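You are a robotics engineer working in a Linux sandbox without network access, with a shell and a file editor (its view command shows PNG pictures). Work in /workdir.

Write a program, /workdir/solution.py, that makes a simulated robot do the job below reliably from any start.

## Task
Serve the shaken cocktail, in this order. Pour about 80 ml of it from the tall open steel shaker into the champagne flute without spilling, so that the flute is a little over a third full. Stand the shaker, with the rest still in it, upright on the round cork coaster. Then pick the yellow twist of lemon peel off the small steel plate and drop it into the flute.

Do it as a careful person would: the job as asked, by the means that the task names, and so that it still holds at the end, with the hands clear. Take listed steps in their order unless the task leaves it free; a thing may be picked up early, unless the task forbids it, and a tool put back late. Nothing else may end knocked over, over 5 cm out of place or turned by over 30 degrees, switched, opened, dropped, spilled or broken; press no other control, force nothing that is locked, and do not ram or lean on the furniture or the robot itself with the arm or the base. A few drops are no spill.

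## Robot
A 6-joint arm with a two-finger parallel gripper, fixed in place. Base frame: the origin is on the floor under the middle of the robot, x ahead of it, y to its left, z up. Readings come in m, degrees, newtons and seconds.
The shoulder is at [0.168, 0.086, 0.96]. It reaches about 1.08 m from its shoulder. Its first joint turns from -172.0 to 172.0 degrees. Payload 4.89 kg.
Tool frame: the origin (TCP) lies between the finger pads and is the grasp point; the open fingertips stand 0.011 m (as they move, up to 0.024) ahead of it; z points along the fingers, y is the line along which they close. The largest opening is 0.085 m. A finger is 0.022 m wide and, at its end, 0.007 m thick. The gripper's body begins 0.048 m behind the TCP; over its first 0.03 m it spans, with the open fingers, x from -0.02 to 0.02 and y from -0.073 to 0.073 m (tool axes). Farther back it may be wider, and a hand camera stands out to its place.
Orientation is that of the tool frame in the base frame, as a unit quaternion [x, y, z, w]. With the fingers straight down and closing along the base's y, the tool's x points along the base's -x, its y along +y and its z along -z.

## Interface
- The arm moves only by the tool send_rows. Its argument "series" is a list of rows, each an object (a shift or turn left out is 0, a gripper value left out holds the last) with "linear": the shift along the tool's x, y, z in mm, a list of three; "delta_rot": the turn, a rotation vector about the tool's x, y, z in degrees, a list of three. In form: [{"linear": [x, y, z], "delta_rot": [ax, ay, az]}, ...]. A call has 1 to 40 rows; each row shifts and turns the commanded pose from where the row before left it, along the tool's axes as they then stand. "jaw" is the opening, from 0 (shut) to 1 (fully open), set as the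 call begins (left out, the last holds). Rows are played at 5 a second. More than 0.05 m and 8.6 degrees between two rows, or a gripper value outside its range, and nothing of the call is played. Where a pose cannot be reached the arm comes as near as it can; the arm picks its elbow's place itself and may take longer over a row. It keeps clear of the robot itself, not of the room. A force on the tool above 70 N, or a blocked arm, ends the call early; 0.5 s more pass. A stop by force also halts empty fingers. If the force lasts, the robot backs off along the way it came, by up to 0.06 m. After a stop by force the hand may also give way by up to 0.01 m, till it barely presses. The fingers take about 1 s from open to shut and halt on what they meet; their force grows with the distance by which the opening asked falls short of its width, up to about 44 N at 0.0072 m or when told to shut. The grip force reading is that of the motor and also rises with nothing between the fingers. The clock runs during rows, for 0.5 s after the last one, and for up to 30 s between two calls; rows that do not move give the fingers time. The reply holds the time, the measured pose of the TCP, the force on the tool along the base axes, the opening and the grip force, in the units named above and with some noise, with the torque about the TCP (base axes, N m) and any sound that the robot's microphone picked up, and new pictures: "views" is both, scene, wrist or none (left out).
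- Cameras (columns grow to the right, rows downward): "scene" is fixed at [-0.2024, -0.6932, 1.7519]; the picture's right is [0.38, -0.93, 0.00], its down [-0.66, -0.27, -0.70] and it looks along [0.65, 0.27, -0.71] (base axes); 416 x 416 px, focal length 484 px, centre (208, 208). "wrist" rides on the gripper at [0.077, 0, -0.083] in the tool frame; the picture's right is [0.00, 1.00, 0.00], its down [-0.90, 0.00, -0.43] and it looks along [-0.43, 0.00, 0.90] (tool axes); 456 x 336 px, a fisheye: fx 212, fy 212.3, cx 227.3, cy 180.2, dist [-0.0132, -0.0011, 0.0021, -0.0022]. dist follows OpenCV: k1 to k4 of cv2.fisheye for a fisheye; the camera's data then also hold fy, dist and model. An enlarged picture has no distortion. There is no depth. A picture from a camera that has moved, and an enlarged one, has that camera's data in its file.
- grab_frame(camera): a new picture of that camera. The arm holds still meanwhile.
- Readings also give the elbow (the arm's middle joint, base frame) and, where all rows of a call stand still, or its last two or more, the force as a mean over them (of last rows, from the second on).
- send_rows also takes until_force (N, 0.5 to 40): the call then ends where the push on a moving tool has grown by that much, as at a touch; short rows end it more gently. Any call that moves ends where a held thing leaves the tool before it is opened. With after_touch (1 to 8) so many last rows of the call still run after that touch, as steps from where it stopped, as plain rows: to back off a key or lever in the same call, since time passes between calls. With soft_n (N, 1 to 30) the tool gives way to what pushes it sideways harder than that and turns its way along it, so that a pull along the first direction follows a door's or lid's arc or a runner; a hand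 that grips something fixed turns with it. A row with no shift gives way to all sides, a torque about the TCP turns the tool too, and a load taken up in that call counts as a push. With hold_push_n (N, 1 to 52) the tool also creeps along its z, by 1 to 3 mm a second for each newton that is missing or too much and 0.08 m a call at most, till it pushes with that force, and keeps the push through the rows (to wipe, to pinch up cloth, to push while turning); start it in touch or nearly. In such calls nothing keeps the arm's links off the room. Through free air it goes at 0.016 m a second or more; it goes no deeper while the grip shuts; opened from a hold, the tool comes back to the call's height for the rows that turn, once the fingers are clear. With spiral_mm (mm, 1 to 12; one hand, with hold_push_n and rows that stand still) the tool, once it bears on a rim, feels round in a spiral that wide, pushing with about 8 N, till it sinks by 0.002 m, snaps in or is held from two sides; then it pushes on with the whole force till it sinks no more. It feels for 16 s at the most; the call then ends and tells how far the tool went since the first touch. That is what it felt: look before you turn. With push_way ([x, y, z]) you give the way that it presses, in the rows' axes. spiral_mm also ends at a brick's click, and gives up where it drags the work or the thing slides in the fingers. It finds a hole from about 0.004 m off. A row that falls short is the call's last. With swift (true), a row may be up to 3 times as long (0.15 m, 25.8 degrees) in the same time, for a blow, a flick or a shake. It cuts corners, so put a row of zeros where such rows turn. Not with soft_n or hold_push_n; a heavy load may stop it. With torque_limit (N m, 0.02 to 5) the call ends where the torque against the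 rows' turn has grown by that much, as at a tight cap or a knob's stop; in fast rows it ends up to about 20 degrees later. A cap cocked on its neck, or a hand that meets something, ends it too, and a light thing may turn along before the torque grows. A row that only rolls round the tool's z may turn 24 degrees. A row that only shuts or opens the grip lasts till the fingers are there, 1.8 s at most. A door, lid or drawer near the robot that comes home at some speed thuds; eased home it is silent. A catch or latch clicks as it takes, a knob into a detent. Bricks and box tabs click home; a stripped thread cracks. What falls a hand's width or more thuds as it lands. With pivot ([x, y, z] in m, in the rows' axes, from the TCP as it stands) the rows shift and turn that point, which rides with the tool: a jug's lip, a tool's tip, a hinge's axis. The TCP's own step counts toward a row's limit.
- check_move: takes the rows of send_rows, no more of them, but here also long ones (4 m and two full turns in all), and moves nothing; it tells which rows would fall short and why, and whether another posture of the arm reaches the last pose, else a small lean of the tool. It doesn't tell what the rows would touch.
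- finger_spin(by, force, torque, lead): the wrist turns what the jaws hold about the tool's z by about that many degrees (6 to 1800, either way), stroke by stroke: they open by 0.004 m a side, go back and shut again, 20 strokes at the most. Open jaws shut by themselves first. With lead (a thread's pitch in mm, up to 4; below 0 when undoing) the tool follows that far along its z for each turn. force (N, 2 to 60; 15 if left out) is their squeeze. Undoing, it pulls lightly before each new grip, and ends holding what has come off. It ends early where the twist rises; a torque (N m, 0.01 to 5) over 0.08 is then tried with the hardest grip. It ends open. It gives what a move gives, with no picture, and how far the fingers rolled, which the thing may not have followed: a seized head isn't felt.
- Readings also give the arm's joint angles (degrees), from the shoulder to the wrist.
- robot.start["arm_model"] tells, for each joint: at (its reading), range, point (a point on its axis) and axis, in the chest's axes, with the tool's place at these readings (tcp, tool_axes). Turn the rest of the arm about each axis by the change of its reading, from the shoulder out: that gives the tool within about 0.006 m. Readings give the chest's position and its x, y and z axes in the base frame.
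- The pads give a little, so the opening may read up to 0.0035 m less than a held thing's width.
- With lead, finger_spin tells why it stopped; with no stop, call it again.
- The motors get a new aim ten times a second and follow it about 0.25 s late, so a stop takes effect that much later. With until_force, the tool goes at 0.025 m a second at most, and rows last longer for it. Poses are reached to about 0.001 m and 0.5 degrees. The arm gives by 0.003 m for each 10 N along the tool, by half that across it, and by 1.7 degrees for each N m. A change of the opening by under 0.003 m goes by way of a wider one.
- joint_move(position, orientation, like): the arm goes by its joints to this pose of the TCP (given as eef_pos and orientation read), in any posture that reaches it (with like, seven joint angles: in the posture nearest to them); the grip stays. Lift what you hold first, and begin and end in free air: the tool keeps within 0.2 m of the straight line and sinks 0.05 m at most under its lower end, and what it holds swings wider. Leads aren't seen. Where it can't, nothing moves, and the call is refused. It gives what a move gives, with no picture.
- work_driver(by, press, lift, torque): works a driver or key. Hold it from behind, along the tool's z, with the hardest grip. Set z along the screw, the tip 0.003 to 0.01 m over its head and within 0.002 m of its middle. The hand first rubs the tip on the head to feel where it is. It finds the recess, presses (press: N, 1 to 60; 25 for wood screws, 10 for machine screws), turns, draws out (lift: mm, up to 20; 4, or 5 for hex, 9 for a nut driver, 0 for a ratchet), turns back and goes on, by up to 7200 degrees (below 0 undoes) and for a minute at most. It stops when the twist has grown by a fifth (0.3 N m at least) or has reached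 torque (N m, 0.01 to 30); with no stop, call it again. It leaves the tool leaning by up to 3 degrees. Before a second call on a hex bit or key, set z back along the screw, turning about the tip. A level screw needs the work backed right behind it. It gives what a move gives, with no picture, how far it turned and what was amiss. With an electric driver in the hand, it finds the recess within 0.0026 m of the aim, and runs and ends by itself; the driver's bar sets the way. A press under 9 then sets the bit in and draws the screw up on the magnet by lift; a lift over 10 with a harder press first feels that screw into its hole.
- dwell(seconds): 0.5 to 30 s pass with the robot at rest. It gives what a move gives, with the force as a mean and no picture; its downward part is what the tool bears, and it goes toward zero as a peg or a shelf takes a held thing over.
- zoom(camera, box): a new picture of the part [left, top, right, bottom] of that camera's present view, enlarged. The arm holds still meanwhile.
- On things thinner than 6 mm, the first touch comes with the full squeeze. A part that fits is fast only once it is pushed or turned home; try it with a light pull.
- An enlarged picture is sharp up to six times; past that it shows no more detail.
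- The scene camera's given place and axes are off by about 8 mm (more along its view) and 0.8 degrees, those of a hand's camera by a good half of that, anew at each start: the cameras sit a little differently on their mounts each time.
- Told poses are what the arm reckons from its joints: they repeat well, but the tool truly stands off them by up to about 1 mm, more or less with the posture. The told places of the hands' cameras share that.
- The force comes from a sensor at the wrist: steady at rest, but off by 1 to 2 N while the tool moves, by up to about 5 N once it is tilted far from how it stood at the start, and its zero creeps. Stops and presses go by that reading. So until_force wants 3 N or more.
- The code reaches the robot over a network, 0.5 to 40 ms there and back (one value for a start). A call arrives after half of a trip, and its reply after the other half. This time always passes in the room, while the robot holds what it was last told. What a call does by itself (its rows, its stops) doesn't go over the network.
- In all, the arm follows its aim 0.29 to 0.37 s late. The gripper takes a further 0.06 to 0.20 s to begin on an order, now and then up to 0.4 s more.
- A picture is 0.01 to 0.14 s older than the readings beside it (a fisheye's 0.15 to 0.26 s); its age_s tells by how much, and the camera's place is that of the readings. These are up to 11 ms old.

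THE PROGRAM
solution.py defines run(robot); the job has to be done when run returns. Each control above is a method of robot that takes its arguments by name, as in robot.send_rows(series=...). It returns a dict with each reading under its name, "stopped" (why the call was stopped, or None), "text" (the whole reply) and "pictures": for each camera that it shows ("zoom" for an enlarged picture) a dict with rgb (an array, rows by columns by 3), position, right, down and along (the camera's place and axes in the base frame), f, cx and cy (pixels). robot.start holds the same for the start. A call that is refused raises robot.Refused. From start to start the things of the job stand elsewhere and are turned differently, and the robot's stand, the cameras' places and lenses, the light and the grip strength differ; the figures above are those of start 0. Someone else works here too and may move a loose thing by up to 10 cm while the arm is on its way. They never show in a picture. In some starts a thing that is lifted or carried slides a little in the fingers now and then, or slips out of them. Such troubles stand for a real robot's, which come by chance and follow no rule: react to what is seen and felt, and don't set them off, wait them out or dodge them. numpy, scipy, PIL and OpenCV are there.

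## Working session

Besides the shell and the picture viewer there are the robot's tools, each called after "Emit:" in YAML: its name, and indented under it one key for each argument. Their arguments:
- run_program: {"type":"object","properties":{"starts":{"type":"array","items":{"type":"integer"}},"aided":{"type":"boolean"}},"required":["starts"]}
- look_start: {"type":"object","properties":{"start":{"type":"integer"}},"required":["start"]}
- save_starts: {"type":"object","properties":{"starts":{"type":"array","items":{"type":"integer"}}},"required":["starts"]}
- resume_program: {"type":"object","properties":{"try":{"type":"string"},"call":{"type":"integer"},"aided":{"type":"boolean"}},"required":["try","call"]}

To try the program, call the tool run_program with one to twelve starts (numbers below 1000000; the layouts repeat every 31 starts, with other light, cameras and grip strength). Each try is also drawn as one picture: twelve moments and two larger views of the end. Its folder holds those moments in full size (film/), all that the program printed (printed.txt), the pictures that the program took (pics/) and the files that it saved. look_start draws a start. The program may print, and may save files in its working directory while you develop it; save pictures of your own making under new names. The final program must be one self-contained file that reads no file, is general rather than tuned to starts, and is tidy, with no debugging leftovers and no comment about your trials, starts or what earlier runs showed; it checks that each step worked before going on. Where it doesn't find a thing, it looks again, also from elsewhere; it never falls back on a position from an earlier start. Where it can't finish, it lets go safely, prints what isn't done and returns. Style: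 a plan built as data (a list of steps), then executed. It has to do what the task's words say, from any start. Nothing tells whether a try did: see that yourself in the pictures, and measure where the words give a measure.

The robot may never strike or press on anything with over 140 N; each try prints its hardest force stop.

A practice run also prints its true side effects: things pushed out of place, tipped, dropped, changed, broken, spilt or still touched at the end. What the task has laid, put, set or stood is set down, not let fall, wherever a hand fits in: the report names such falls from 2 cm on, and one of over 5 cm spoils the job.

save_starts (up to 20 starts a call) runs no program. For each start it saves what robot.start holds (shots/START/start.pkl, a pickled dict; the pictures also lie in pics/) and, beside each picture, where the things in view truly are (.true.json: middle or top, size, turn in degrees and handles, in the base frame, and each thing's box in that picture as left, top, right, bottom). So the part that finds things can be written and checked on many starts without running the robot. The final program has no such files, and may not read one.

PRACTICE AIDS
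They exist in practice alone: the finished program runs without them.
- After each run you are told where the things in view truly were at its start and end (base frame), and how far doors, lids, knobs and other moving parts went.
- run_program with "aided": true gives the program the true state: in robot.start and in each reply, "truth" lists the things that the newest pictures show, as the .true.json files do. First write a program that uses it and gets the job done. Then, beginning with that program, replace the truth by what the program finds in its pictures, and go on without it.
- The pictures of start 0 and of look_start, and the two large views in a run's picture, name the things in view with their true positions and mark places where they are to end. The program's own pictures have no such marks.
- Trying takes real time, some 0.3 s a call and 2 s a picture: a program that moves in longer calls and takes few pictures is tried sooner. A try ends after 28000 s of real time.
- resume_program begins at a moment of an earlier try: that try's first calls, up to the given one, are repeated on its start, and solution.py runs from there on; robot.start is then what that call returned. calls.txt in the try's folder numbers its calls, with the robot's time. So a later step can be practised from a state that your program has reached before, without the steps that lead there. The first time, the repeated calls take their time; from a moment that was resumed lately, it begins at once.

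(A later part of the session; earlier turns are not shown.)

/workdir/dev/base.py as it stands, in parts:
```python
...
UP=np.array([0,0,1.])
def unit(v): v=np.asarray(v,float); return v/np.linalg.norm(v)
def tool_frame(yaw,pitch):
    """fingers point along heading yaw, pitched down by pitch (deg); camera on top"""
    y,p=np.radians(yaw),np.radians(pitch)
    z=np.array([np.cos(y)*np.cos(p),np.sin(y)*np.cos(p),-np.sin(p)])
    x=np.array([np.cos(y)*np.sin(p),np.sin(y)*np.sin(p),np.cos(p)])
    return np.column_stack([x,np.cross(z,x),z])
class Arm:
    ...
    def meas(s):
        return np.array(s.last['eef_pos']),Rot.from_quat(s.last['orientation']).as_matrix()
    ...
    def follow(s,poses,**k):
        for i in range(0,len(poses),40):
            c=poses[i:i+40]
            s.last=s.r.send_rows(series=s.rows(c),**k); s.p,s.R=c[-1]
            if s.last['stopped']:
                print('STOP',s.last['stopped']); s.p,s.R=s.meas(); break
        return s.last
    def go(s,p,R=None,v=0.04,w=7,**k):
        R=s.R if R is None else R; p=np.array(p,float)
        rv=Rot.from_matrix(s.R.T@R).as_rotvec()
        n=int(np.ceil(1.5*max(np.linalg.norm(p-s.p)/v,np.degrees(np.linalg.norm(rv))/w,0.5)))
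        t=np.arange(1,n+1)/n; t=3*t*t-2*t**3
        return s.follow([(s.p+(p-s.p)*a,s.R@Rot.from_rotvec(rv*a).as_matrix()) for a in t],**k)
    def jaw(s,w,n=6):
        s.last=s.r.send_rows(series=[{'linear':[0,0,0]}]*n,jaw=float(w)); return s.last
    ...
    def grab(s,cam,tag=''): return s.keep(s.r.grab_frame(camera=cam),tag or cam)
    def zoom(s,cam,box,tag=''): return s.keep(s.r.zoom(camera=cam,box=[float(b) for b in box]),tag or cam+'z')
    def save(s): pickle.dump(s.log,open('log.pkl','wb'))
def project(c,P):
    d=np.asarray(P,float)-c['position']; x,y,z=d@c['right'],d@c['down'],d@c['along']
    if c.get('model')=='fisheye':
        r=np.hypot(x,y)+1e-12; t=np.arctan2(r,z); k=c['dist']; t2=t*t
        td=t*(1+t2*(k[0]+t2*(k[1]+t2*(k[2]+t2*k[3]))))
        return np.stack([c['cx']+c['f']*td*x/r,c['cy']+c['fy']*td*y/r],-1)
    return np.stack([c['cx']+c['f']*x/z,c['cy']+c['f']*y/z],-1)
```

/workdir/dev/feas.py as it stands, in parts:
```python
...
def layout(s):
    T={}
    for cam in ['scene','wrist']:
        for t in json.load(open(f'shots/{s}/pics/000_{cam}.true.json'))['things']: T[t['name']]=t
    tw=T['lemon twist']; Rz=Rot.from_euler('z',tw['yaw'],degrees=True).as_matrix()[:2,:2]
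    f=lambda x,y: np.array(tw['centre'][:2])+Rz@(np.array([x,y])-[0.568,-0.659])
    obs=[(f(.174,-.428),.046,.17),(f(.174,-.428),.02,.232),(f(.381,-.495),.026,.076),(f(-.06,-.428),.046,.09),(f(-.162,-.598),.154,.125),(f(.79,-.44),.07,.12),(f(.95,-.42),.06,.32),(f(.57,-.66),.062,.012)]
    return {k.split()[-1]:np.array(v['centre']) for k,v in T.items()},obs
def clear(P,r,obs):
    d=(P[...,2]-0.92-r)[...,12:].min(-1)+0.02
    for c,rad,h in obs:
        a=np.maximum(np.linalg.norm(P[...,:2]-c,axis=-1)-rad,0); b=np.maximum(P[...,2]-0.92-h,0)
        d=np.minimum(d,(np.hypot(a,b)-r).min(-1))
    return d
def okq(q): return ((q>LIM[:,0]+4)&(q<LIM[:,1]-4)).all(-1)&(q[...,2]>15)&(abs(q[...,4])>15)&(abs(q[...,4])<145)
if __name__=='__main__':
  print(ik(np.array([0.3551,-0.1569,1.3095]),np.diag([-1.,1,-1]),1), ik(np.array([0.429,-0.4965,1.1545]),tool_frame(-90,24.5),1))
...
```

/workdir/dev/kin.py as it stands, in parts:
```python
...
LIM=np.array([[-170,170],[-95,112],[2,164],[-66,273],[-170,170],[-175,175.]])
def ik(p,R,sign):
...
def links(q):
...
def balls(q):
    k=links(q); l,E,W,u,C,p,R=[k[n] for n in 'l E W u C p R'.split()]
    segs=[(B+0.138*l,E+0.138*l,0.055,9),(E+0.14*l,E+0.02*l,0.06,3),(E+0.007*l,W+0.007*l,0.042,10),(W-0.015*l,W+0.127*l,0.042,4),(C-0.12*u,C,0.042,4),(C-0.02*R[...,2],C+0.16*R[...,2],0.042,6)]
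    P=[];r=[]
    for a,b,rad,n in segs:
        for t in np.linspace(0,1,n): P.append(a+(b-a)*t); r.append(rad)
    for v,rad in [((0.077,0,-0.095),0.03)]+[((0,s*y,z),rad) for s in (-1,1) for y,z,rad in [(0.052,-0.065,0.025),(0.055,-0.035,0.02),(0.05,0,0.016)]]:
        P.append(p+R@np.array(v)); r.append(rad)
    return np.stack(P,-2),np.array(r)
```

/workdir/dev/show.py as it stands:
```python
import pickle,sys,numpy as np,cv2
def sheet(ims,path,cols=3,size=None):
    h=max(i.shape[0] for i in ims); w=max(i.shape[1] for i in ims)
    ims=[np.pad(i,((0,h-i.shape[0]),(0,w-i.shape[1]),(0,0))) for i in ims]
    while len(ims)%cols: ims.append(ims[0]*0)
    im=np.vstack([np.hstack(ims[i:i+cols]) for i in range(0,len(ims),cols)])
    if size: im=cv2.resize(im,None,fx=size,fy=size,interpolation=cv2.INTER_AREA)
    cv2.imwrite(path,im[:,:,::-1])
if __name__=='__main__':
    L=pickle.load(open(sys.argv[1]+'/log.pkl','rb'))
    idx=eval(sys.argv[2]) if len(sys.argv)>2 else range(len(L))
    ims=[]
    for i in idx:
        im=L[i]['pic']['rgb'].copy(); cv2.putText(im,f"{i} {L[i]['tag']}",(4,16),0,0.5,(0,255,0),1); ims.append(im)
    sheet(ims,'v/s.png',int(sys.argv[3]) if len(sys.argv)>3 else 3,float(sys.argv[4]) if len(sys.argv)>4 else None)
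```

```bash
cd /workdir; cat > dev/feas2.py <<'E'
import sys
src=open('dev/feas.py').read().split("if __name__")[0]; exec(src)
pitch=float(sys.argv[1]); hg=float(sys.argv[2])
H=np.arange(-180,180,10); Rs=np.array([tool_frame(h,pitch) for h in H])
for s in range(31):
    T,obs=layout(s); fl=(T['flute'][:2],.027,.143)
    line=f'{s:2d}'
    for sign in (1,-1):
      for name,o in (('shaker',obs+[fl]),('coaster',obs+[fl])):
        p=np.append(T[name][:2],0.92+hg); d=np.ones(len(H))
        for back,up in ((0.005,0),(0.05,0),(0.05,0.1),(0,0.1)):
            q=ik(p-back*Rs[...,2]+up*UP,Rs,sign); P,r=balls(q); d=np.minimum(d,np.where(okq(q),clear(P,r,o),-1))
        line+='|'+''.join('#' if x>0.03 else '+' if x>0.015 else '.' if x>-1 else ' ' for x in d)
    print(line)
E
python3 dev/feas2.py 20 0.095
```

```text
 0|      ..   ......+..+##            .|         ##   .......+..            |      ..........  ....              |         #####.....  ..             
 1|     ...   ...+.......+.         .. |         ###   .......+##+          |     .........+  ......           . |         ######....  ....           
 2|       ..  .........................| +      ++    ............          |       ........   ......        ....|        ++++++....  .....           
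 3|      ..   ......+++##+            #|  .      ##   #.......####          |      +........   ....              |         ######...   ....           
 4|##      ##   #+++..........        #|        ###   +.......#             |..      ######++.   ......          |        #######+++  ..              
 5|      ..   .........+#              |          ..   ..........+          |      #......#+   ....              |          .........   ....          
 6|     ..   ............+.       ++.  |.+       ##  ####.....++...#       .|     .........  ......          ..  |..       ######+.   ......          
 7|  +#      ..   .......+###.         |    #+.      #+   .......+++++#+    |          .........   .....         |     ..      #++++....   ......     
 8|     ..   ..+........+.          +# |  .      ##   +..........+          |     +......++   .....            . |         ######....  .....          
 9|     ..   .+..........           #  |         ..    ......###.           |     ......+..  ......              |         +.........  ...            
10|      ..   .........++..          ..|         ###   .......##+           |      ..........  ......           .|         ######+.++  ...            
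11|           ..   ..........          |    ..+      ##   ###+.....+####    |           +++.......  ..           |     ..      ######+..   ......     
12|    ...   ..........                |..       ##   ###......#####       .|    ........##  ...                 |..       ######...  ......          
13|    ...   ....+.......           .  |..+      ##   ###+....+#####        |    ..........  .....               | ..      ######+..   ......         
14|       .+    ........               |        ###   +........#            |       ##+++..... .                 |        ######+...  ...             
15|      ..   ..............       ....|        ##    +.......#             |      .........   ......         ...|        #######.+.  ..              
16|.      ..   ........+####.        ..|+##      ##   ##+.........+..      +|.      +........   ......          .|...      ######+..   ......         
17|      ..   ......#+####.          ..|+.       ++   +............         |      ++.......   ......           .| .       ++++.....   .....          
18|       .+.   .........              |          ##   #......+###          |       ++........  ..               |          #####+...  ....           
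19|      ..   .......+####+.       ....| ..      ###   #+....+######        |      +........   ......         ...|  .      #######...  ......         
20|      ..   .......++####+        +#+| .+      ##   ++......+#+.+         |      +........   ......          ..|  .      #####+...   ......         
21|     ..    .....++++##            . |        ###   ..........            |     ++........  ....               |        ######+...  ....            
22|     ...   .....+++#+               | +       ##   ##+......+...         |     ##++....+#  ...                |         #####+...   .....          
23|      ..   ...........+#.       ... |         ##    .........#           |      .........  ......          .. |         #####+.+.+  ...            
24|      ..   ........+#####.     ++++.|...      ###  ###+..........+       |      +.......    .....         .++.| ..      #######..   ......         
25|    ...   ....+.......          ..  |.+       ##  ####.....+++###      +.|    ..........  .....               |..       ######+.   ......         .
26|     ..   ...++......+.          ## |  ..      ##   #+..........         |     ........+   ......           . |          ######+..   .....         
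27|    ..   ...............      ....  | ..      ##   ##+....+######        |    .........   ......         ...  |  .      ######+..   ......         
28|     ..    ........+                |         ###   ........+##          |     ##+....+#+  ..                 |         ####+.....  ....           
29|      ..   .........+##.          +#|  +      ##   ........++.           |      .........   .....             |         ####+....   ...            
30|     ..   ....+......            .  | .      ##    .......+#+.           |     .........  .....               |        ######....  ....            
```

```bash
cd /workdir; cat >> dev/kin.py <<'E'
def joints(a): return np.delete(np.array(a.last['joint angles']),2)
def jgo(a,q,step=5):
    q0=ik(a.p,a.R,np.sign(joints(a)[4]))
    n=int(np.ceil(1.5*max(np.abs(q-q0).max()/step,np.linalg.norm(links(q)['p']-a.p)/0.03,1)))
    t=np.arange(1,n+1)/n; t=3*t*t-2*t**3
    k=links(q0+t[:,None]*(q-q0)); o=a.follow(list(zip(k['p'],k['R'])))
    return o
def zoom_at(a,cam,P,half,tag):
    if cam=='scene': c=a.r.start['pictures']['scene']
    else:
        c=dict(a.r.start['pictures']['wrist']); p0=np.array(a.r.start['eef_pos']); R0=Rot.from_quat(a.r.start['orientation']).as_matrix()
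        p,R=a.meas(); M=R@R0.T; c['position']=p+M@(c['position']-p0)
        for k in ('right','down','along'): c[k]=M@c[k]
    u=project(c,P); H,W=c['rgb'].shape[:2]
    u=np.clip(u,half,[W-half,H-half])
    return a.zoom(cam,[u[0]-half,u[1]-half,u[0]+half,u[1]+half],tag)
E
cat > dev/e2.py <<'E'
def run(robot):
    a=Arm(robot)
    T={t['name']:np.array(t['centre']) for t in robot.start['truth']}
    S,F=T['cocktail shaker'],T['champagne flute']
    def rep(tag):
        o=a.last; print(tag,np.round(a.p,4),o['eef_pos'],o['joint angles'],o['opening'],o['grip_force'],o['wrist_force'],o.get('mean force'),o['torque'],o['clock'])
    R=tool_frame(50,20); g=np.append(S[:2],1.015)
    hd=unit(R[:,2]*[1,1,0])
    jgo(a,ik(g-0.12*hd+0.27*UP,R,1)); rep('over')
    a.go(g-0.12*hd,R); a.jaw(1,2); rep('pre')
    a.grab('wrist'); zoom_at(a,'wrist',S,90,'shaker'); zoom_at(a,'wrist',S+0.06*UP,55,'shakertop'); zoom_at(a,'wrist',F,45,'flute'); zoom_at(a,'scene',g-0.15*hd+0.05*UP,90,'hand')
    a.go(g-0.005*hd,R,v=0.01); a.jaw(1,2); rep('at')
    a.grab('wrist'); zoom_at(a,'scene',g-0.03*hd+0.04*UP,60,'hand')
    a.last=robot.dwell(seconds=3); rep('empty')
    a.jaw(0,8); rep('shut'); print(a.last['text'])
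    a.go(a.p+0.1*UP,v=0.01); a.jaw(0,3); rep('lifted')
    for i in range(3): a.last=robot.dwell(seconds=3); rep('full')
    a.grab('wrist'); zoom_at(a,'scene',g+0.14*UP,60,'held'); print(a.truth['cocktail shaker'])
    a.save()
E
cat dev/base.py dev/kin.py dev/e2.py > solution.py
```

```text
(no output)
```

Emit:
run_program:
  starts: [0]
  aided: true

```text
start 0: the program crashed; ended at 0 s after 1 calls; force stops 0; side effects: none; picture: runs/005_start0/film.png
truly, at the start (base frame, m): cocktail shaker middle [0.233, -0.592, 1.008], turned -106.0 degrees; champagne flute middle [0.429, -0.678, 0.991], turned -103.0 degrees; coaster middle [0.531, -0.49, 0.923], turned 66.0 degrees; lemon twist middle [0.568, -0.659, 0.927], turned 0.0 degrees
truly, at the end (base frame, m): cocktail shaker middle [0.233, -0.592, 1.008], turned -106.0 degrees; champagne flute middle [0.429, -0.678, 0.991], turned -103.0 degrees; coaster middle [0.531, -0.49, 0.923], turned 66.0 degrees; lemon twist middle [0.568, -0.659, 0.927], turned 0.0 degrees
Traceback (most recent call last):
  File "solution.py", line 117, in run
    jgo(a,ik(g-0.12*hd+0.27*UP,R,1)); rep('over')
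    ~~~^^^^^^^^^^^^^^^^^^^^^^^^^^^^^
  File "solution.py", line 98, in jgo
    k=links(q0+t[:,None]*(q-q0)); o=a.follow(list(zip(k['p'],k['R'])))
                                    ~~~~~~~~^^^^^^^^^^^^^^^^^^^^^^^^^^
  File "solution.py", line 28, in follow
    s.last=s.r.send_rows(series=s.rows(c),**k); s.p,s.R=c[-1]
           ~~~~~~~~~~~~~^^^^^^^^^^^^^^^^^^^^^^
Refused: row 11 steps farther than a row can; nothing moved
```

```bash
cd /workdir; python3 - <<'E'
s=open('dev/kin.py').read()
a=s.index('def jgo'); b=s.index('def zoom_at')
s=s[:a]+'''def jgo(a,q,v=0.04,w=7):
    q0=ik(a.p,a.R,np.sign(joints(a)[4]))
    t=np.linspace(0,1,200); k=links(q0+t[:,None]*(q-q0))
    d=np.maximum(np.linalg.norm(np.diff(k['p'],axis=0),axis=1)/v,np.degrees(Rot.from_matrix(k['R'][:-1].transpose(0,2,1)@k['R'][1:]).magnitude())/w)
    c=np.r_[0,np.cumsum(np.maximum(d,np.abs(q-q0).max()/199/w)+1e-9)]; n=int(np.ceil(1.5*c[-1]))+1
    u=np.arange(1,n+1)/n; t=np.interp((3*u*u-2*u**3)*c[-1],c,t)
    k=links(q0+t[:,None]*(q-q0)); return a.follow(list(zip(k['p'],k['R'])))
'''+s[b:]
open('dev/kin.py','w').write(s)
E
cat dev/base.py dev/kin.py dev/e2.py > solution.py
```

```text
(no output)
```

Emit:
run_program:
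  starts: [0]
  aided: true

```text
start 0: the program ran to its end; ended at 36 s after 21 calls; force stops 1, the hardest at 90 N; side effects: shaker is still touched; picture: runs/006_start0/film.png
truly, at the start (base frame, m): cocktail shaker middle [0.233, -0.592, 1.008], turned -106.0 degrees; champagne flute middle [0.429, -0.678, 0.991], turned -103.0 degrees; coaster middle [0.531, -0.49, 0.923], turned 66.0 degrees; lemon twist middle [0.568, -0.659, 0.927], turned 0.0 degrees
truly, at the end (base frame, m): cocktail shaker middle [0.253, -0.606, 1.012], turned -147.0 degrees; champagne flute middle [0.429, -0.678, 0.991], turned -103.0 degrees; coaster middle [0.531, -0.49, 0.923], turned 66.0 degrees; lemon twist middle [0.568, -0.659, 0.927], turned 0.0 degrees; Ivystill gin bottle middle [0.174, -0.428, 1.036], turned 6.0 degrees; jigger middle [0.381, -0.495, 0.958], turned 0.0 degrees; shaker cap middle [-0.06, -0.428, 0.988], turned 0.0 degrees; strainer lid middle [-0.06, -0.428, 0.958], turned 0.0 degrees; garnish plate middle [0.57, -0.66, 0.926], turned 0.0 degrees; gallery tray middle [-0.162, -0.598, 0.963], turned 0.0 degrees
] 7.0
STOP stopped in row 5: the arm was blocked (upper arm on something outside); the commanded pose is now the measured one
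pre [ 0.1729 -0.5849  1.1849] [0.1726, -0.5849, 1.1847] [-102.7, 55.9, 0.0, 9.4, -1.7, 64.5, 10.0] 0.0853 0.0 [-3.0, 1.8, 0.0] [-3.12, 1.63, -0.08] [-0.04, -0.1, -0.37] 10.3
STOP stopped in row 19: the force on the tool passed its limit at 90 N (the readings are from after the stop); the commanded pose is now the measured one
at [ 0.2107 -0.5977  1.0864] [0.2107, -0.5984, 1.0869] [-100.2, 46.7, 0.0, 40.1, 24.7, 60.1, 8.4] 0.0856 1.5 [-3.1, 1.1, 7.5] [-2.98, 1.21, 7.21] [-0.44, -0.23, -0.36] 15.7
empty [ 0.2107 -0.5977  1.0864] [0.2107, -0.5984, 1.0869] [-100.2, 46.7, 0.0, 40.0, 24.7, 60.1, 8.4] 0.0856 1.7 [-3.0, 1.2, 8.1] [-2.91, 1.15, 7.83] [-0.5, -0.19, -0.37] 19.3
shut [ 0.2107 -0.5977  1.0864] [0.2092, -0.5989, 1.0919] [-100.4, 46.1, 0.0, 40.1, 25.1, 59.9, 8.1] 0.0529 27.8 [-4.6, -1.7, 22.4] [-4.28, -1.07, 19.79] [-1.19, -0.26, -0.36] 22.9
clock: 22.9
eef_pos: [0.2092, -0.5989, 1.0919]
orientation: [0.752, 0.379, 0.509, -0.179]
wrist_force: [-4.6, -1.7, 22.4]
mean force: [-4.28, -1.07, 19.79]
torque: [-1.19, -0.26, -0.36]
opening: 0.0529
grip_force: 27.8
joint angles: [-100.4, 46.1, 0.0, 40.1, 25.1, 59.9, 8.1]
elbow: [0.0109, -0.3029, 1.255]
joints allow a turn about the tool's z of: [160.0, -180.0]
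chest position: [-0.0001, 0.0004, 0.9599]
chest axes: [[1.0, 0.0, 0.0002], [0.0, 1.0, -0.0004], [-0.0002, 0.0004, 1.0]]
hardest press of base, trunk or arm so far: 62 N
stops so far: 2, the hardest at 90 N
STOP stopped in row 6: the held thing left the tool; the commanded pose is now the measured one
lifted [ 0.2101 -0.5974  1.104 ] [0.2103, -0.5974, 1.104] [-100.2, 47.2, 0.0, 36.8, 21.5, 60.3, 8.3] 0.0084 43.4 [-3.4, 2.5, 9.8] [-3.4, 2.66, 9.8] [-0.04, -0.32, -0.24] 25.8
full [ 0.2101 -0.5974  1.104 ] [0.2103, -0.5975, 1.104] [-100.2, 47.2, 0.0, 36.8, 21.5, 60.2, 8.3] 0.0084 44.0 [-3.0, 2.3, 9.7] [-3.24, 2.53, 9.89] [-0.06, -0.33, -0.22] 29.3
full [ 0.2101 -0.5974  1.104 ] [0.2103, -0.5975, 1.1039] [-100.2, 47.2, 0.0, 36.8, 21.5, 60.2, 8.2] 0.0084 43.6 [-2.9, 2.4, 9.6] [-2.97, 2.53, 9.85] [-0.09, -0.36, -0.24] 32.8
full [ 0.2101 -0.5974  1.104 ] [0.2103, -0.5976, 1.1039] [-100.2, 47.2, 0.0, 36.9, 21.5, 60.2, 8.2] 0.0084 43.7 [-2.6, 2.1, 9.6] [-2.88, 2.4, 9.7] [-0.11, -0.36, -0.21] 36.3
{'name': 'cocktail shaker', 'centre': [0.253, -0.606, 1.012], 'size': [0.094, 0.094, 0.176], 'yaw': -147.0, 'tilt': 9, 'foot_top_z': [0.915, 1.109]}
```

```bash
cd /workdir; head -5 runs/006_start0/printed.txt; ls runs/006_start0/film
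```

```text
over [ 0.1806 -0.5709  1.2136] [0.1805, -0.5709, 1.2138] [-102.3, 57.7, 0.0, 1.1, -8.6, 64.1, 10.2] 0.0853 0.0 [-2.7, 1.5, -0.2] None [0.0, -0.09, -0.31] 7.0
STOP stopped in row 5: the arm was blocked (upper arm on something outside); the commanded pose is now the measured one
pre [ 0.1729 -0.5849  1.1849] [0.1726, -0.5849, 1.1847] [-102.7, 55.9, 0.0, 9.4, -1.7, 64.5, 10.0] 0.0853 0.0 [-3.0, 1.8, 0.0] [-3.12, 1.63, -0.08] [-0.04, -0.1, -0.37] 10.3
STOP stopped in row 19: the force on the tool passed its limit at 90 N (the readings are from after the stop); the commanded pose is now the measured one
at [ 0.2107 -0.5977  1.0864] [0.2107, -0.5984, 1.0869] [-100.2, 46.7, 0.0, 40.1, 24.7, 60.1, 8.4] 0.0856 1.5 [-3.1, 1.1, 7.5] [-2.98, 1.21, 7.21] [-0.44, -0.23, -0.36] 15.7
00_0s.png
01_7s.png
02_7s.png
03_15s.png
04_15s.png
05_23s.png
06_23s.png
07_29s.png
08_29s.png
09_36s.png
10_36s.png
11_36s.png
```

View /workdir/runs/006_start0/film.png

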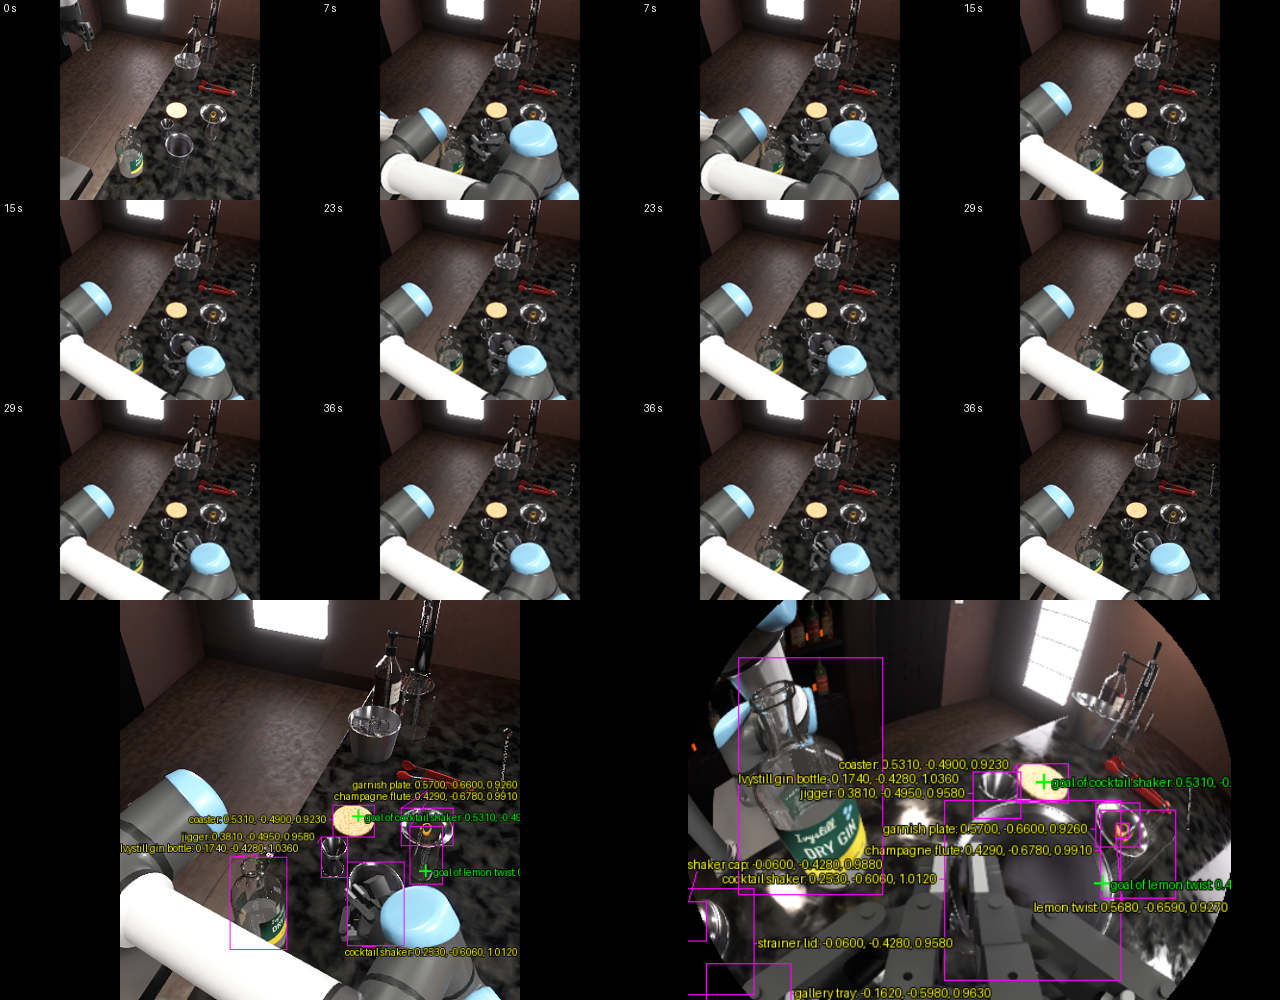

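```bash
cd /workdir; python3 - <<'E'
s=open('dev/kin.py').read()
s=s.replace("[(0.052,-0.065,0.025),(0.055,-0.035,0.02),(0.05,0,0.016)]","[(0.052,-0.065,0.022),(0.055,-0.04,0.018),(0.052,-0.018,0.014),(0.047,0.002,0.012)]")
open('dev/kin.py','w').write(s)
E
cat > dev/feas2.py <<'E'
import sys
src=open('dev/feas.py').read().split("if __name__")[0]; exec(src)
H=np.arange(-180,180,5)
cfg=[(10,.095),(20,.095),(25,.095),(20,.11),(25,.11),(35,.11)]
print(cfg)
for s in range(31):
  T,obs=layout(s); fl=(T['flute'][:2],.027,.143)
  line=f'{s:2d}'
  for pitch,hg in cfg:
    Rs=np.array([tool_frame(h,pitch) for h in H]); line+=' |'
    for sign in (1,-1):
        p=np.append(T['shaker'][:2],0.92+hg); d=np.ones(len(H))
        for back,up in ((0.005,0),(0.05,0),(0.05,0.08),(0,0.08)):
            q=ik(p-back*Rs[...,2]+up*UP,Rs,sign); P,r=balls(q); d=np.minimum(d,np.where(okq(q),clear(P,r,obs+[fl]),-1))
        line+=f' {d.max()*1000:3.0f}@{H[d.argmax()]:4d}'
  print(line)
E
python3 dev/feas2.py; python3 dev/show.py runs/006_start0 "[1,2,4,6]" 2
```

```text
[(10, 0.095), (20, 0.095), (25, 0.095), (20, 0.11), (25, 0.11), (35, 0.11)]
 0 |  31@  35  -0@-120 |  59@  35  13@-120 |  71@  35  22@-125 |  69@  35  13@-120 |  73@  35  22@-125 |  76@  45  44@   0
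 1 |  17@  45   8@ -55 |  31@  45  26@ -45 |  36@  45  28@ -40 |  33@  45  28@ -40 |  42@  45  26@ -45 |  60@  50  31@  -5
 2 |  -0@-110  15@-110 |  18@-115  18@-115 |  18@-120  18@-120 |  22@ 175  22@ 175 |  27@-180  27@-180 |  42@-160  35@-170
 3 |  38@ 165   9@-120 |  49@ 160  28@-120 |  53@ 160  38@-120 |  56@ 165  40@-120 |  59@  10  48@-125 |  69@-170  60@-135
 4 |   9@ -25  67@ -95 |  53@-100  71@-100 |  75@-105  75@-105 |  68@-100  76@-100 |  80@-105  80@-105 |  90@-120  87@-115
 5 |  26@  30  27@ -55 |  49@  30  44@ -50 |  63@  30  54@ -45 |  52@  25  52@ -45 |  67@  25  61@-130 |  93@  25  71@-135
 6 |   7@ 140 -22@-125 |  31@  45 -18@ 150 |  36@ 125 -16@ 155 |  35@  45 -14@ 150 |  38@ 130 -13@ 155 |  49@ 115  14@ 170
 7 |  34@-155   4@ -80 |  60@-150   4@ -80 |  63@-155  11@ -85 |  60@-150   4@ -80 |  63@-155  11@ -85 |  67@-160  29@-130
 8 |  13@ 155  20@ -60 |  53@ 160  32@ -55 |  61@ 160  36@-140 |  61@ 160  33@ -50 |  69@ 160  39@ -50 |  83@ 155  46@-145
 9 |   3@ 150  20@ -70 |  53@ 155  24@ -65 |  62@ 155  28@-140 |  59@ 155  28@ -65 |  69@ 155  30@ -65 |  86@ 150  43@-150
10 |  15@  40 -15@-115 |  26@  25   4@ 175 |  26@  25   6@-125 |  26@  25   4@ 175 |  26@  25   6@-125 |  25@-160  20@  20
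11 |  -9@ -70   6@ -70 |  22@ -65  30@ -75 |  25@ -70  42@ -80 |  27@ -65  42@ -75 |  35@ -70  52@ -80 |  70@-135  59@ -80
12 | -20@ -70  28@ -60 |  16@  15  51@ -55 |  34@  15  58@ -55 |  23@ -40  57@ -55 |  39@  10  61@ -55 |  68@  10  64@ -55
13 |  -5@ -60  -5@ -60 |  22@ -40  12@ -50 |  30@ -40  15@-145 |  30@ -40  12@ -50 |  35@ -35  15@-145 |  57@ 165  36@ -15
14 | -25@-110  20@-110 |  30@ -95  35@-100 |  33@ -95  42@-120 |  33@ -95  47@-115 |  39@-100  54@-120 |  69@-160  64@-100
15 |   7@  50  11@-100 |  12@-120  12@-120 |  14@-125  14@-125 |  26@-120  26@-120 |  29@ 175  27@-125 |  42@-170  38@-175
16 |  55@  45   9@-110 |  61@  55  19@-110 |  61@  55  23@-115 |  63@  55  30@-110 |  63@  60  36@-115 |  63@  60  45@-125
17 |  41@  30   7@-115 |  75@  35  26@-115 |  81@  30  31@-110 |  81@  30  28@-110 |  83@  25  31@-110 |  83@  25  37@   5
18 |  -0@-105  14@ -20 |  18@-105  26@-110 |  28@-105  33@-115 |  30@-100  37@-110 |  41@-105  47@-115 |  58@-115  57@-110
19 |  40@  35   8@-115 |  47@  25  22@-115 |  52@  15  29@-115 |  50@  20  32@-115 |  52@  15  40@-115 |  52@  15  51@-125
20 |  46@  35  10@-115 |  70@  40  27@-115 |  73@  50  32@-115 |  70@  40  35@-120 |  75@  50  39@-120 |  79@  60  51@-135
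21 |   5@  25   9@-125 |  45@  25  33@-125 |  67@  30  37@-120 |  57@  25  36@-125 |  77@  25  37@-120 |  91@  30  43@  -5
22 |   1@  15  29@ -45 |  43@  15  48@ -40 |  63@  15  67@ -40 |  55@  15  59@ -40 |  75@  15  69@ -40 | 110@  15  83@-115
23 |  23@  50 -22@ -65 |  44@  50   1@ -40 |  53@  55   1@ -40 |  48@  50   1@ -40 |  54@  50  -8@ -45 |  75@  60  23@   0
24 |  54@  40  11@-115 |  63@  50  28@ 150 |  66@  60  30@ 155 |  64@  50  32@-120 |  66@  55  36@-125 |  73@  70  46@-135
25 | -15@ -60 -15@ -60 |  21@ -40   4@ -50 |  23@ -35   4@ -50 |  23@ -35   4@ -50 |  30@ 155   4@ -50 |  59@ 155  32@ -15
26 |  21@ 155  12@ -55 |  55@ 160  29@ -45 |  63@ 160  30@ -45 |  62@ 160  29@ -45 |  71@ 160  30@ -45 |  85@ 150  38@-145
27 |   7@ 130 -20@ -70 |  19@ 120  -1@ -60 |  29@ 115  -1@ -60 |  17@ 125  -1@ -60 |  28@ 120  -1@ -60 |  49@ 105  21@ -15
28 |   1@  15  29@ -55 |  36@  15  49@ -50 |  52@  15  64@ -50 |  37@  10  59@ -50 |  56@  10  72@ -50 |  88@  10  94@ -45
29 |  34@  40 -21@-120 |  49@  40  -7@-120 |  52@  45   2@-125 |  52@  40  -7@-120 |  54@  45   2@-125 |  57@  50  29@  10
30 |   5@ -55   5@ -55 |  28@ -40  21@ -45 |  30@ -35  26@-140 |  30@ -40  21@ -45 |  43@ 150  26@-140 |  72@ 150  40@ -15
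```

View /workdir/v/s.png

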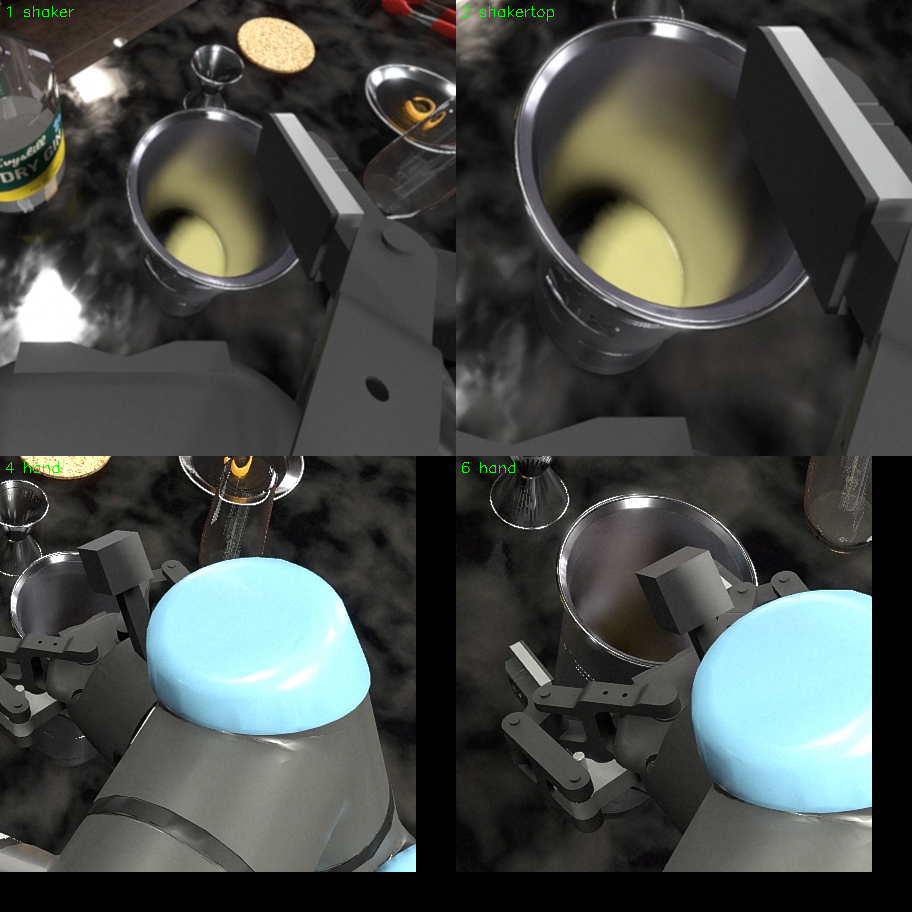

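```bash
cd /workdir; cat > dev/prof.py <<'E'
exec(open('dev/base.py').read())
import sys; sys.path.insert(0,'dev'); from show import sheet
def unwrap(c,xy,H,Rm,k=3):
    h=np.arange(H,-15,-1/k)[:,None]/1000; r=np.arange(-Rm,Rm,1/k)[None,:]/1000
    d=np.append(np.array(xy)-c['position'][:2],0); D=np.linalg.norm(d); d/=D; n=np.array([d[1],-d[0],0])
    P=np.append(xy,0.92)+h[...,None]*UP+(r*np.sqrt(1-(r/D)**2))[...,None]*n-(r*r/D)[...,None]*d
    u=project(c,P).astype(np.float32); im=cv2.remap(c['rgb'],u[...,0],u[...,1],cv2.INTER_CUBIC)
    im=(255*(im/255.)**0.6).astype(np.uint8)
    for y in range(0,H,20): cv2.line(im,(0,int((H-y)*k)),(12,int((H-y)*k)),(0,255,0)); cv2.putText(im,str(y),(14,int((H-y)*k)+4),0,0.35,(0,255,0))
    for x in range(-Rm//10*10+10,Rm,10):
        for y in range(0,H,10): im[int((H-y)*k)-1:int((H-y)*k)+1,int((x+Rm)*k)]=(255,0,0)
    return im
if __name__=='__main__':
  L=pickle.load(open('runs/004_start0/log.pkl','rb'))
  sheet([unwrap(L[0]['pic'],[0.233,-0.592],200,60),unwrap(L[12]['pic'],[0.233,-0.592],200,60),unwrap(L[1]['pic'],[0.429,-0.678],200,60),unwrap(L[10]['pic'],[0.429,-0.678],200,60)],'v/s.png',4)
E
python3 dev/prof.py
```

```text
(no output)
```

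View /workdir/v/s.png

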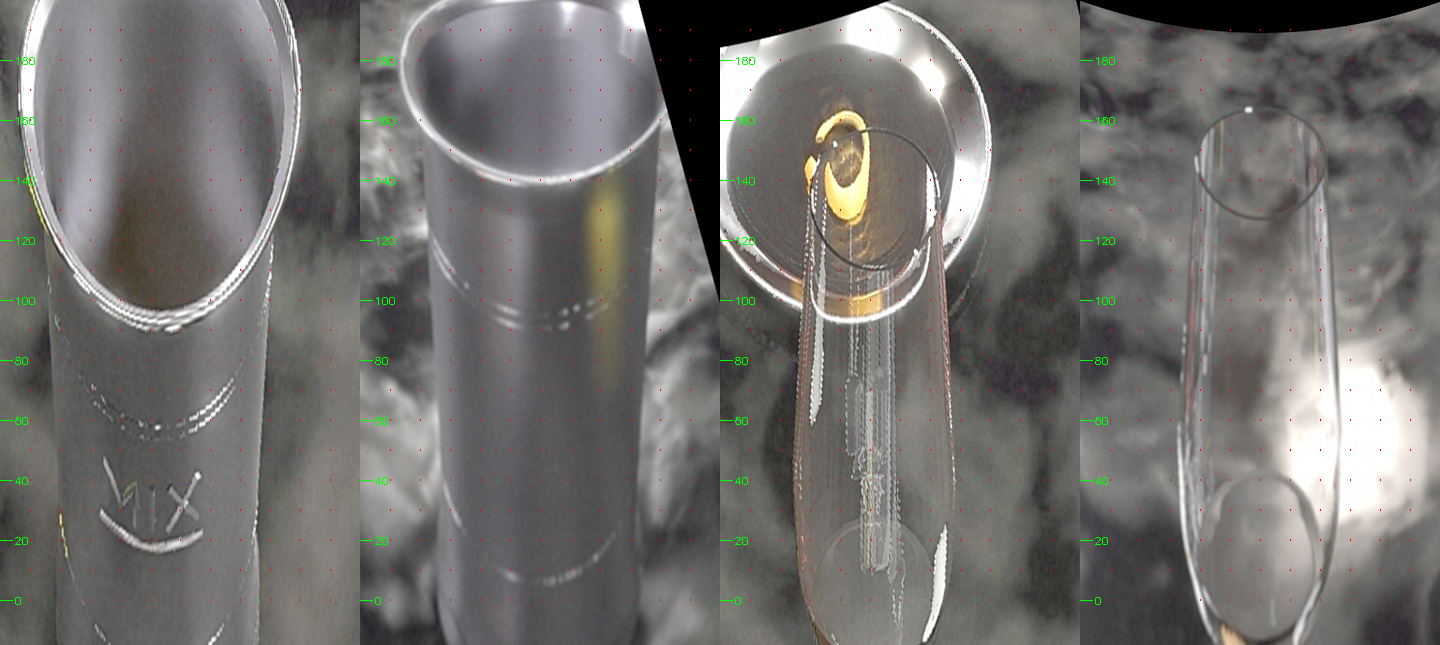

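```bash
cd /workdir; sed -i "s/print('STOP',s.last\['stopped'\]); s.p,s.R=s.meas(); break/print('STOP',s.last['stopped']); s.p,s.R=s.meas(); s.save(); assert 'until_force' in k; break/" dev/base.py
cat > dev/world.py <<'E'
def world(tw):
    Rz=Rot.from_euler('z',tw['yaw'],degrees=True).as_matrix()[:2,:2]
    f=lambda x,y: np.array(tw['centre'][:2])+Rz@(np.array([x,y])-[0.568,-0.659])
    return [(f(.174,-.428),.046,.17),(f(.174,-.428),.02,.232),(f(.381,-.495),.026,.076),(f(-.06,-.428),.046,.09),(f(-.162,-.598),.154,.125),(f(.79,-.44),.07,.12),(f(.95,-.42),.06,.32),(f(.57,-.66),.062,.012)]
def clear(P,r,obs):
    d=(P[...,2]-0.92-r)[...,12:].min(-1)+0.02
    for c,rad,h in obs:
        a=np.maximum(np.linalg.norm(P[...,:2]-c,axis=-1)-rad,0); b=np.maximum(P[...,2]-0.92-h,0)
        d=np.minimum(d,(np.hypot(a,b)-r).min(-1))
    return d
def okq(q): return ((q>LIM[:,0]+4)&(q<LIM[:,1]-4)).all(-1)&(q[...,2]>15)&(abs(q[...,4])>15)&(abs(q[...,4])<145)
PITCH,HG,SHORT=25,0.11,0.007
def pour_pose(F,h,side,th,beta=0,inset=0.008,lift=0.012):
    R0=tool_frame(h,PITCH); a=np.radians(h+side*(90-beta)); d=np.array([np.cos(a),np.sin(a),0])
    M=Rot.from_rotvec(np.cross(UP,d)*np.radians(th)).as_matrix()
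    k=np.clip(1-th/55,0,1)
    lip=np.append(F[:2],1.063+lift+0.07*k)-d*(inset+0.05*k)
    g=lip-M@(0.046*d+(0.176-HG)*UP); R=M@R0
    return g-SHORT*R[:,2],R
def best_pour(F,obs,beta=0):
    out=[]
    for h in range(-180,180,5):
        for side in (1,-1):
            ps=[pour_pose(F,h,side,t,beta) for t in range(0,91,10)]
            p=np.array([x[0] for x in ps]); R=np.array([x[1] for x in ps]); q=ik(p,R,1)
            if not okq(q).all() or np.abs(np.diff(q,axis=0)).max()>30: continue
            P,r=balls(q); d=clear(P,r,obs).min()
            ax=R@np.array([np.cos(np.radians(PITCH)),0,-np.sin(np.radians(PITCH))])
            Ps=(p+SHORT*R[...,2])[:,None]+ax[:,None]*np.array([-0.085]*13+[-0.05,0,0.04])[:,None]
            d=min(d,clear(Ps,np.array([.04]*16),obs).min())
            out.append((round(d,3),h,side))
    return sorted(out)[::-1]
E
cat > dev/feas3.py <<'E'
src=open('dev/feas.py').read().split("if __name__")[0]; exec(src); exec(open('dev/world.py').read())
for s in range(31):
    T,obs=layout(s); b=best_pour(T['flute'],obs)
    print(s,[(float(d),h,sd) for d,h,sd in b[:2]], 'side+',sorted(h for d,h,sd in b if d>0.03 and sd>0)[::3],'side-',sorted(h for d,h,sd in b if d>0.03 and sd<0)[::3])
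E
python3 dev/feas3.py
```

```text
0 [(0.028, 10, 1), (0.024, 5, 1)] side+ [] side- []
1 [(0.038, 35, 1), (0.022, -175, 1)] side+ [35] side- []
2 [(0.044, 30, 1), (0.011, 35, 1)] side+ [30] side- []
3 [(0.037, -15, -1), (0.012, -20, -1)] side+ [] side- [-15]
4 [(0.021, 5, -1), (0.02, 10, -1)] side+ [] side- []
5 [(0.052, 170, 1), (0.052, 165, 1)] side+ [-180, -165, -150, 55, 70, 85, 100, 115, 130, 145, 160, 175] side- [-90, -75, -60, 65, 80]
6 [(0.012, -5, 1), (0.011, 0, 1)] side+ [] side- []
7 [(0.052, 175, -1), (0.052, 170, -1)] side+ [60, 75, 90, 105] side- [130, 145, 160, 175]
8 [(0.023, 40, 1), (0.021, 45, 1)] side+ [] side- []
9 [(0.052, 165, 1), (0.052, 160, 1)] side+ [-180, -165, -150, 55, 70, 85, 100, 115, 130, 145, 160, 175] side- [-95, -80, -65, 55, 70]
10 [(0.026, 0, -1), (0.025, 5, -1)] side+ [] side- []
11 [(0.008, 25, -1), (0.003, 20, -1)] side+ [] side- []
12 [(0.052, 40, 1), (0.052, 35, 1)] side+ [20, 35] side- []
13 [(0.031, -10, -1), (0.006, -5, -1)] side+ [] side- [-10]
14 [(0.02, -5, -1), (0.018, 0, -1)] side+ [] side- []
15 [(0.012, -125, -1), (0.01, -120, -1)] side+ [] side- []
16 [(0.052, 30, -1), (0.043, 35, -1)] side+ [] side- [-100, 35]
17 [(0.02, -100, -1), (0.01, -5, 1)] side+ [] side- []
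18 [(0.047, 0, -1), (0.045, -5, -1)] side+ [] side- [-10]
19 [(0.016, 15, -1), (0.016, 10, -1)] side+ [] side- []
20 [(0.029, -5, -1), (0.025, -120, -1)] side+ [] side- []
21 [(0.015, -105, -1), (0.008, -10, 1)] side+ [] side- []
22 [(0.014, 5, 1), (0.014, 0, 1)] side+ [] side- []
23 [(0.028, 25, -1), (0.021, 30, -1)] side+ [] side- []
24 [(0.052, 175, 1), (0.052, 170, 1)] side+ [-180, 75, 160, 175] side- [-105, -90]
25 [(0.033, -10, -1), (0.006, -130, -1)] side+ [] side- [-10]
26 [(0.052, -90, -1), (0.052, -95, -1)] side+ [-180, -165] side- [-100, -85]
27 [(0.052, 30, 1), (0.052, 25, 1)] side+ [20, 35] side- []
28 [(0.052, 175, 1), (0.052, 170, 1)] side+ [-180, -165, 45, 60, 75, 90, 105, 120, 135, 150, 165] side- [-100, -85, -70]
29 [(0.017, -5, -1), (0.001, -50, 1)] side+ [] side- []
30 [(0.021, -5, -1), (0.016, -125, -1)] side+ [] side- []
```

```bash
cd /workdir; cat > dev/feas3.py <<'E'
src=open('dev/feas.py').read().split("if __name__")[0]; exec(src); exec(open('dev/world.py').read())
for s in range(31):
    T,obs=layout(s); line=f'{s:2d}'
    for beta in (10,20,30,45,70):
        b=best_pour(T['flute'],obs,beta); line+=f' | {b[0][0]*1000:3.0f} @{b[0][1]:4d} {b[0][2]:2d} n={sum(d>0.035 for d,_,_ in b):2d}'
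    print(line)
E
python3 dev/feas3.py
```

```text
 0 |  32 @   0  1 n= 0 |  32 @  10  1 n= 0 |  20 @  10  1 n= 0 |  38 @ -15  1 n= 1 |  52 @  15  1 n=10
 1 |  10 @-175  1 n= 0 |  40 @  30  1 n= 1 |  31 @-180 -1 n= 0 |  52 @  50 -1 n= 6 |  52 @  40 -1 n=24
 2 |  -3 @   5 -1 n= 0 |  16 @  30  1 n= 0 |  52 @-180 -1 n= 1 |  44 @  35 -1 n= 4 |  52 @  35 -1 n=18
 3 |  24 @ -20 -1 n= 0 |  21 @ -10  1 n= 0 |  45 @ -10  1 n= 1 |  51 @ -10  1 n= 9 |  52 @  -5  1 n=13
 4 |  20 @  -5 -1 n= 0 |  15 @ -10 -1 n= 0 |  12 @ -15 -1 n= 0 |  27 @-125  1 n= 0 |  52 @  10  1 n=10
 5 |  52 @ 175  1 n=39 |  52 @ 175  1 n=38 |  52 @ 175  1 n=40 |  52 @ 175  1 n=44 |  52 @ 175  1 n=39
 6 |  20 @-110 -1 n= 0 |  15 @  15  1 n= 0 |   7 @  15  1 n= 0 |  27 @-100 -1 n= 0 |  52 @  25 -1 n=19
 7 |  52 @ 165 -1 n=17 |  52 @ 155 -1 n=19 |  52 @  95  1 n=20 |  47 @-180 -1 n=10 |  52 @ 175  1 n=27
 8 |  19 @-110 -1 n= 0 |  30 @  40  1 n= 0 |  23 @-170 -1 n= 0 |  52 @ 170  1 n= 8 |  52 @  50 -1 n=23
 9 |  52 @ 175  1 n=44 |  52 @ 175  1 n=41 |  52 @ 175  1 n=46 |  52 @ 175  1 n=51 |  52 @ 175 -1 n=43
10 |  24 @ -10 -1 n= 0 |  31 @  10  1 n= 0 |  20 @  15  1 n= 0 |  11 @ -10 -1 n= 0 |  52 @  25 -1 n=23
11 |  13 @  25  1 n= 0 |  29 @  50  1 n= 0 |  23 @  55  1 n= 0 |  16 @ -20  1 n= 0 |  52 @  55  1 n=24
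12 |  52 @  35  1 n= 3 |  51 @  30  1 n= 2 |  52 @ 175 -1 n= 5 |  50 @  55 -1 n= 4 |  52 @ 165 -1 n=16
13 |  11 @ -10 -1 n= 0 |  33 @ -10  1 n= 0 |  36 @-135  1 n= 1 |  44 @  -5  1 n= 4 |  52 @   0  1 n=11
14 |  20 @ -15 -1 n= 0 |  13 @   5  1 n= 0 |   8 @ -20 -1 n= 0 |  19 @-130  1 n= 0 |  52 @  10  1 n=11
15 |   8 @   5 -1 n= 0 |   8 @  -5 -1 n= 0 |  17 @-130  1 n= 0 |  27 @-125 -1 n= 0 |  52 @  25 -1 n=13
16 |  45 @  25 -1 n= 1 |  31 @  20 -1 n= 0 |  17 @  15 -1 n= 0 |  52 @ -70 -1 n= 5 |  52 @ -65 -1 n=17
17 |  17 @-110 -1 n= 0 |  23 @  30  1 n= 0 |  14 @  30  1 n= 0 |  33 @  25 -1 n= 0 |  52 @  40 -1 n=24
18 |  48 @  -5 -1 n= 2 |  42 @ -15 -1 n= 2 |  39 @ -20 -1 n= 1 |  34 @ -25 -1 n= 0 |  52 @  10  1 n=11
19 |  28 @   5 -1 n= 0 |  40 @   0 -1 n= 2 |  46 @  -5 -1 n= 2 |  46 @ -10 -1 n= 3 |  52 @  20 -1 n=22
20 |  31 @ -10  1 n= 0 |  34 @   0  1 n= 0 |  52 @-120  1 n= 2 |  52 @ -15  1 n= 8 |  52 @   5  1 n= 9
21 |  20 @-115 -1 n= 0 |   7 @  20  1 n= 0 |   2 @ -75  1 n= 0 |  31 @-110 -1 n= 0 |  52 @  30 -1 n=20
22 |  20 @-105 -1 n= 0 |  20 @-115 -1 n= 0 |  17 @-115 -1 n= 0 |  35 @ -10  1 n= 0 |  52 @  15  1 n=10
23 |  28 @  15 -1 n= 0 |  28 @  25  1 n= 0 |  21 @  -5 -1 n= 0 |  32 @  10 -1 n= 0 |  52 @  35 -1 n=23
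24 |  52 @ 175  1 n=13 |  52 @ 175  1 n=17 |  52 @ 175  1 n=24 |  52 @ 175  1 n=20 |  52 @ 175  1 n=25
25 |  13 @ -15 -1 n= 0 |  31 @ -15  1 n= 0 |  37 @  -5  1 n= 1 |  46 @  -5  1 n= 5 |  52 @   0  1 n=12
26 |  52 @-100 -1 n= 7 |  52 @-155  1 n= 7 |  52 @ -20 -1 n= 9 |  52 @ 175  1 n=17 |  52 @  50  1 n=20
27 |  52 @  30  1 n= 2 |  44 @  30  1 n= 2 |  52 @ 175 -1 n= 8 |  52 @  45 -1 n= 8 |  52 @ 175 -1 n=27
28 |  52 @ 175  1 n=39 |  52 @ 175  1 n=33 |  52 @ 175  1 n=38 |  52 @ 175  1 n=40 |  52 @ 175  1 n=39
29 |   7 @ -35  1 n= 0 |  32 @ -10  1 n= 0 |  37 @   0  1 n= 1 |  52 @   0  1 n= 6 |  52 @   5  1 n=12
30 |  24 @-120 -1 n= 0 |  25 @-120 -1 n= 0 |  34 @-120  1 n= 0 |  50 @ -15  1 n= 6 |  52 @   5  1 n= 6
```

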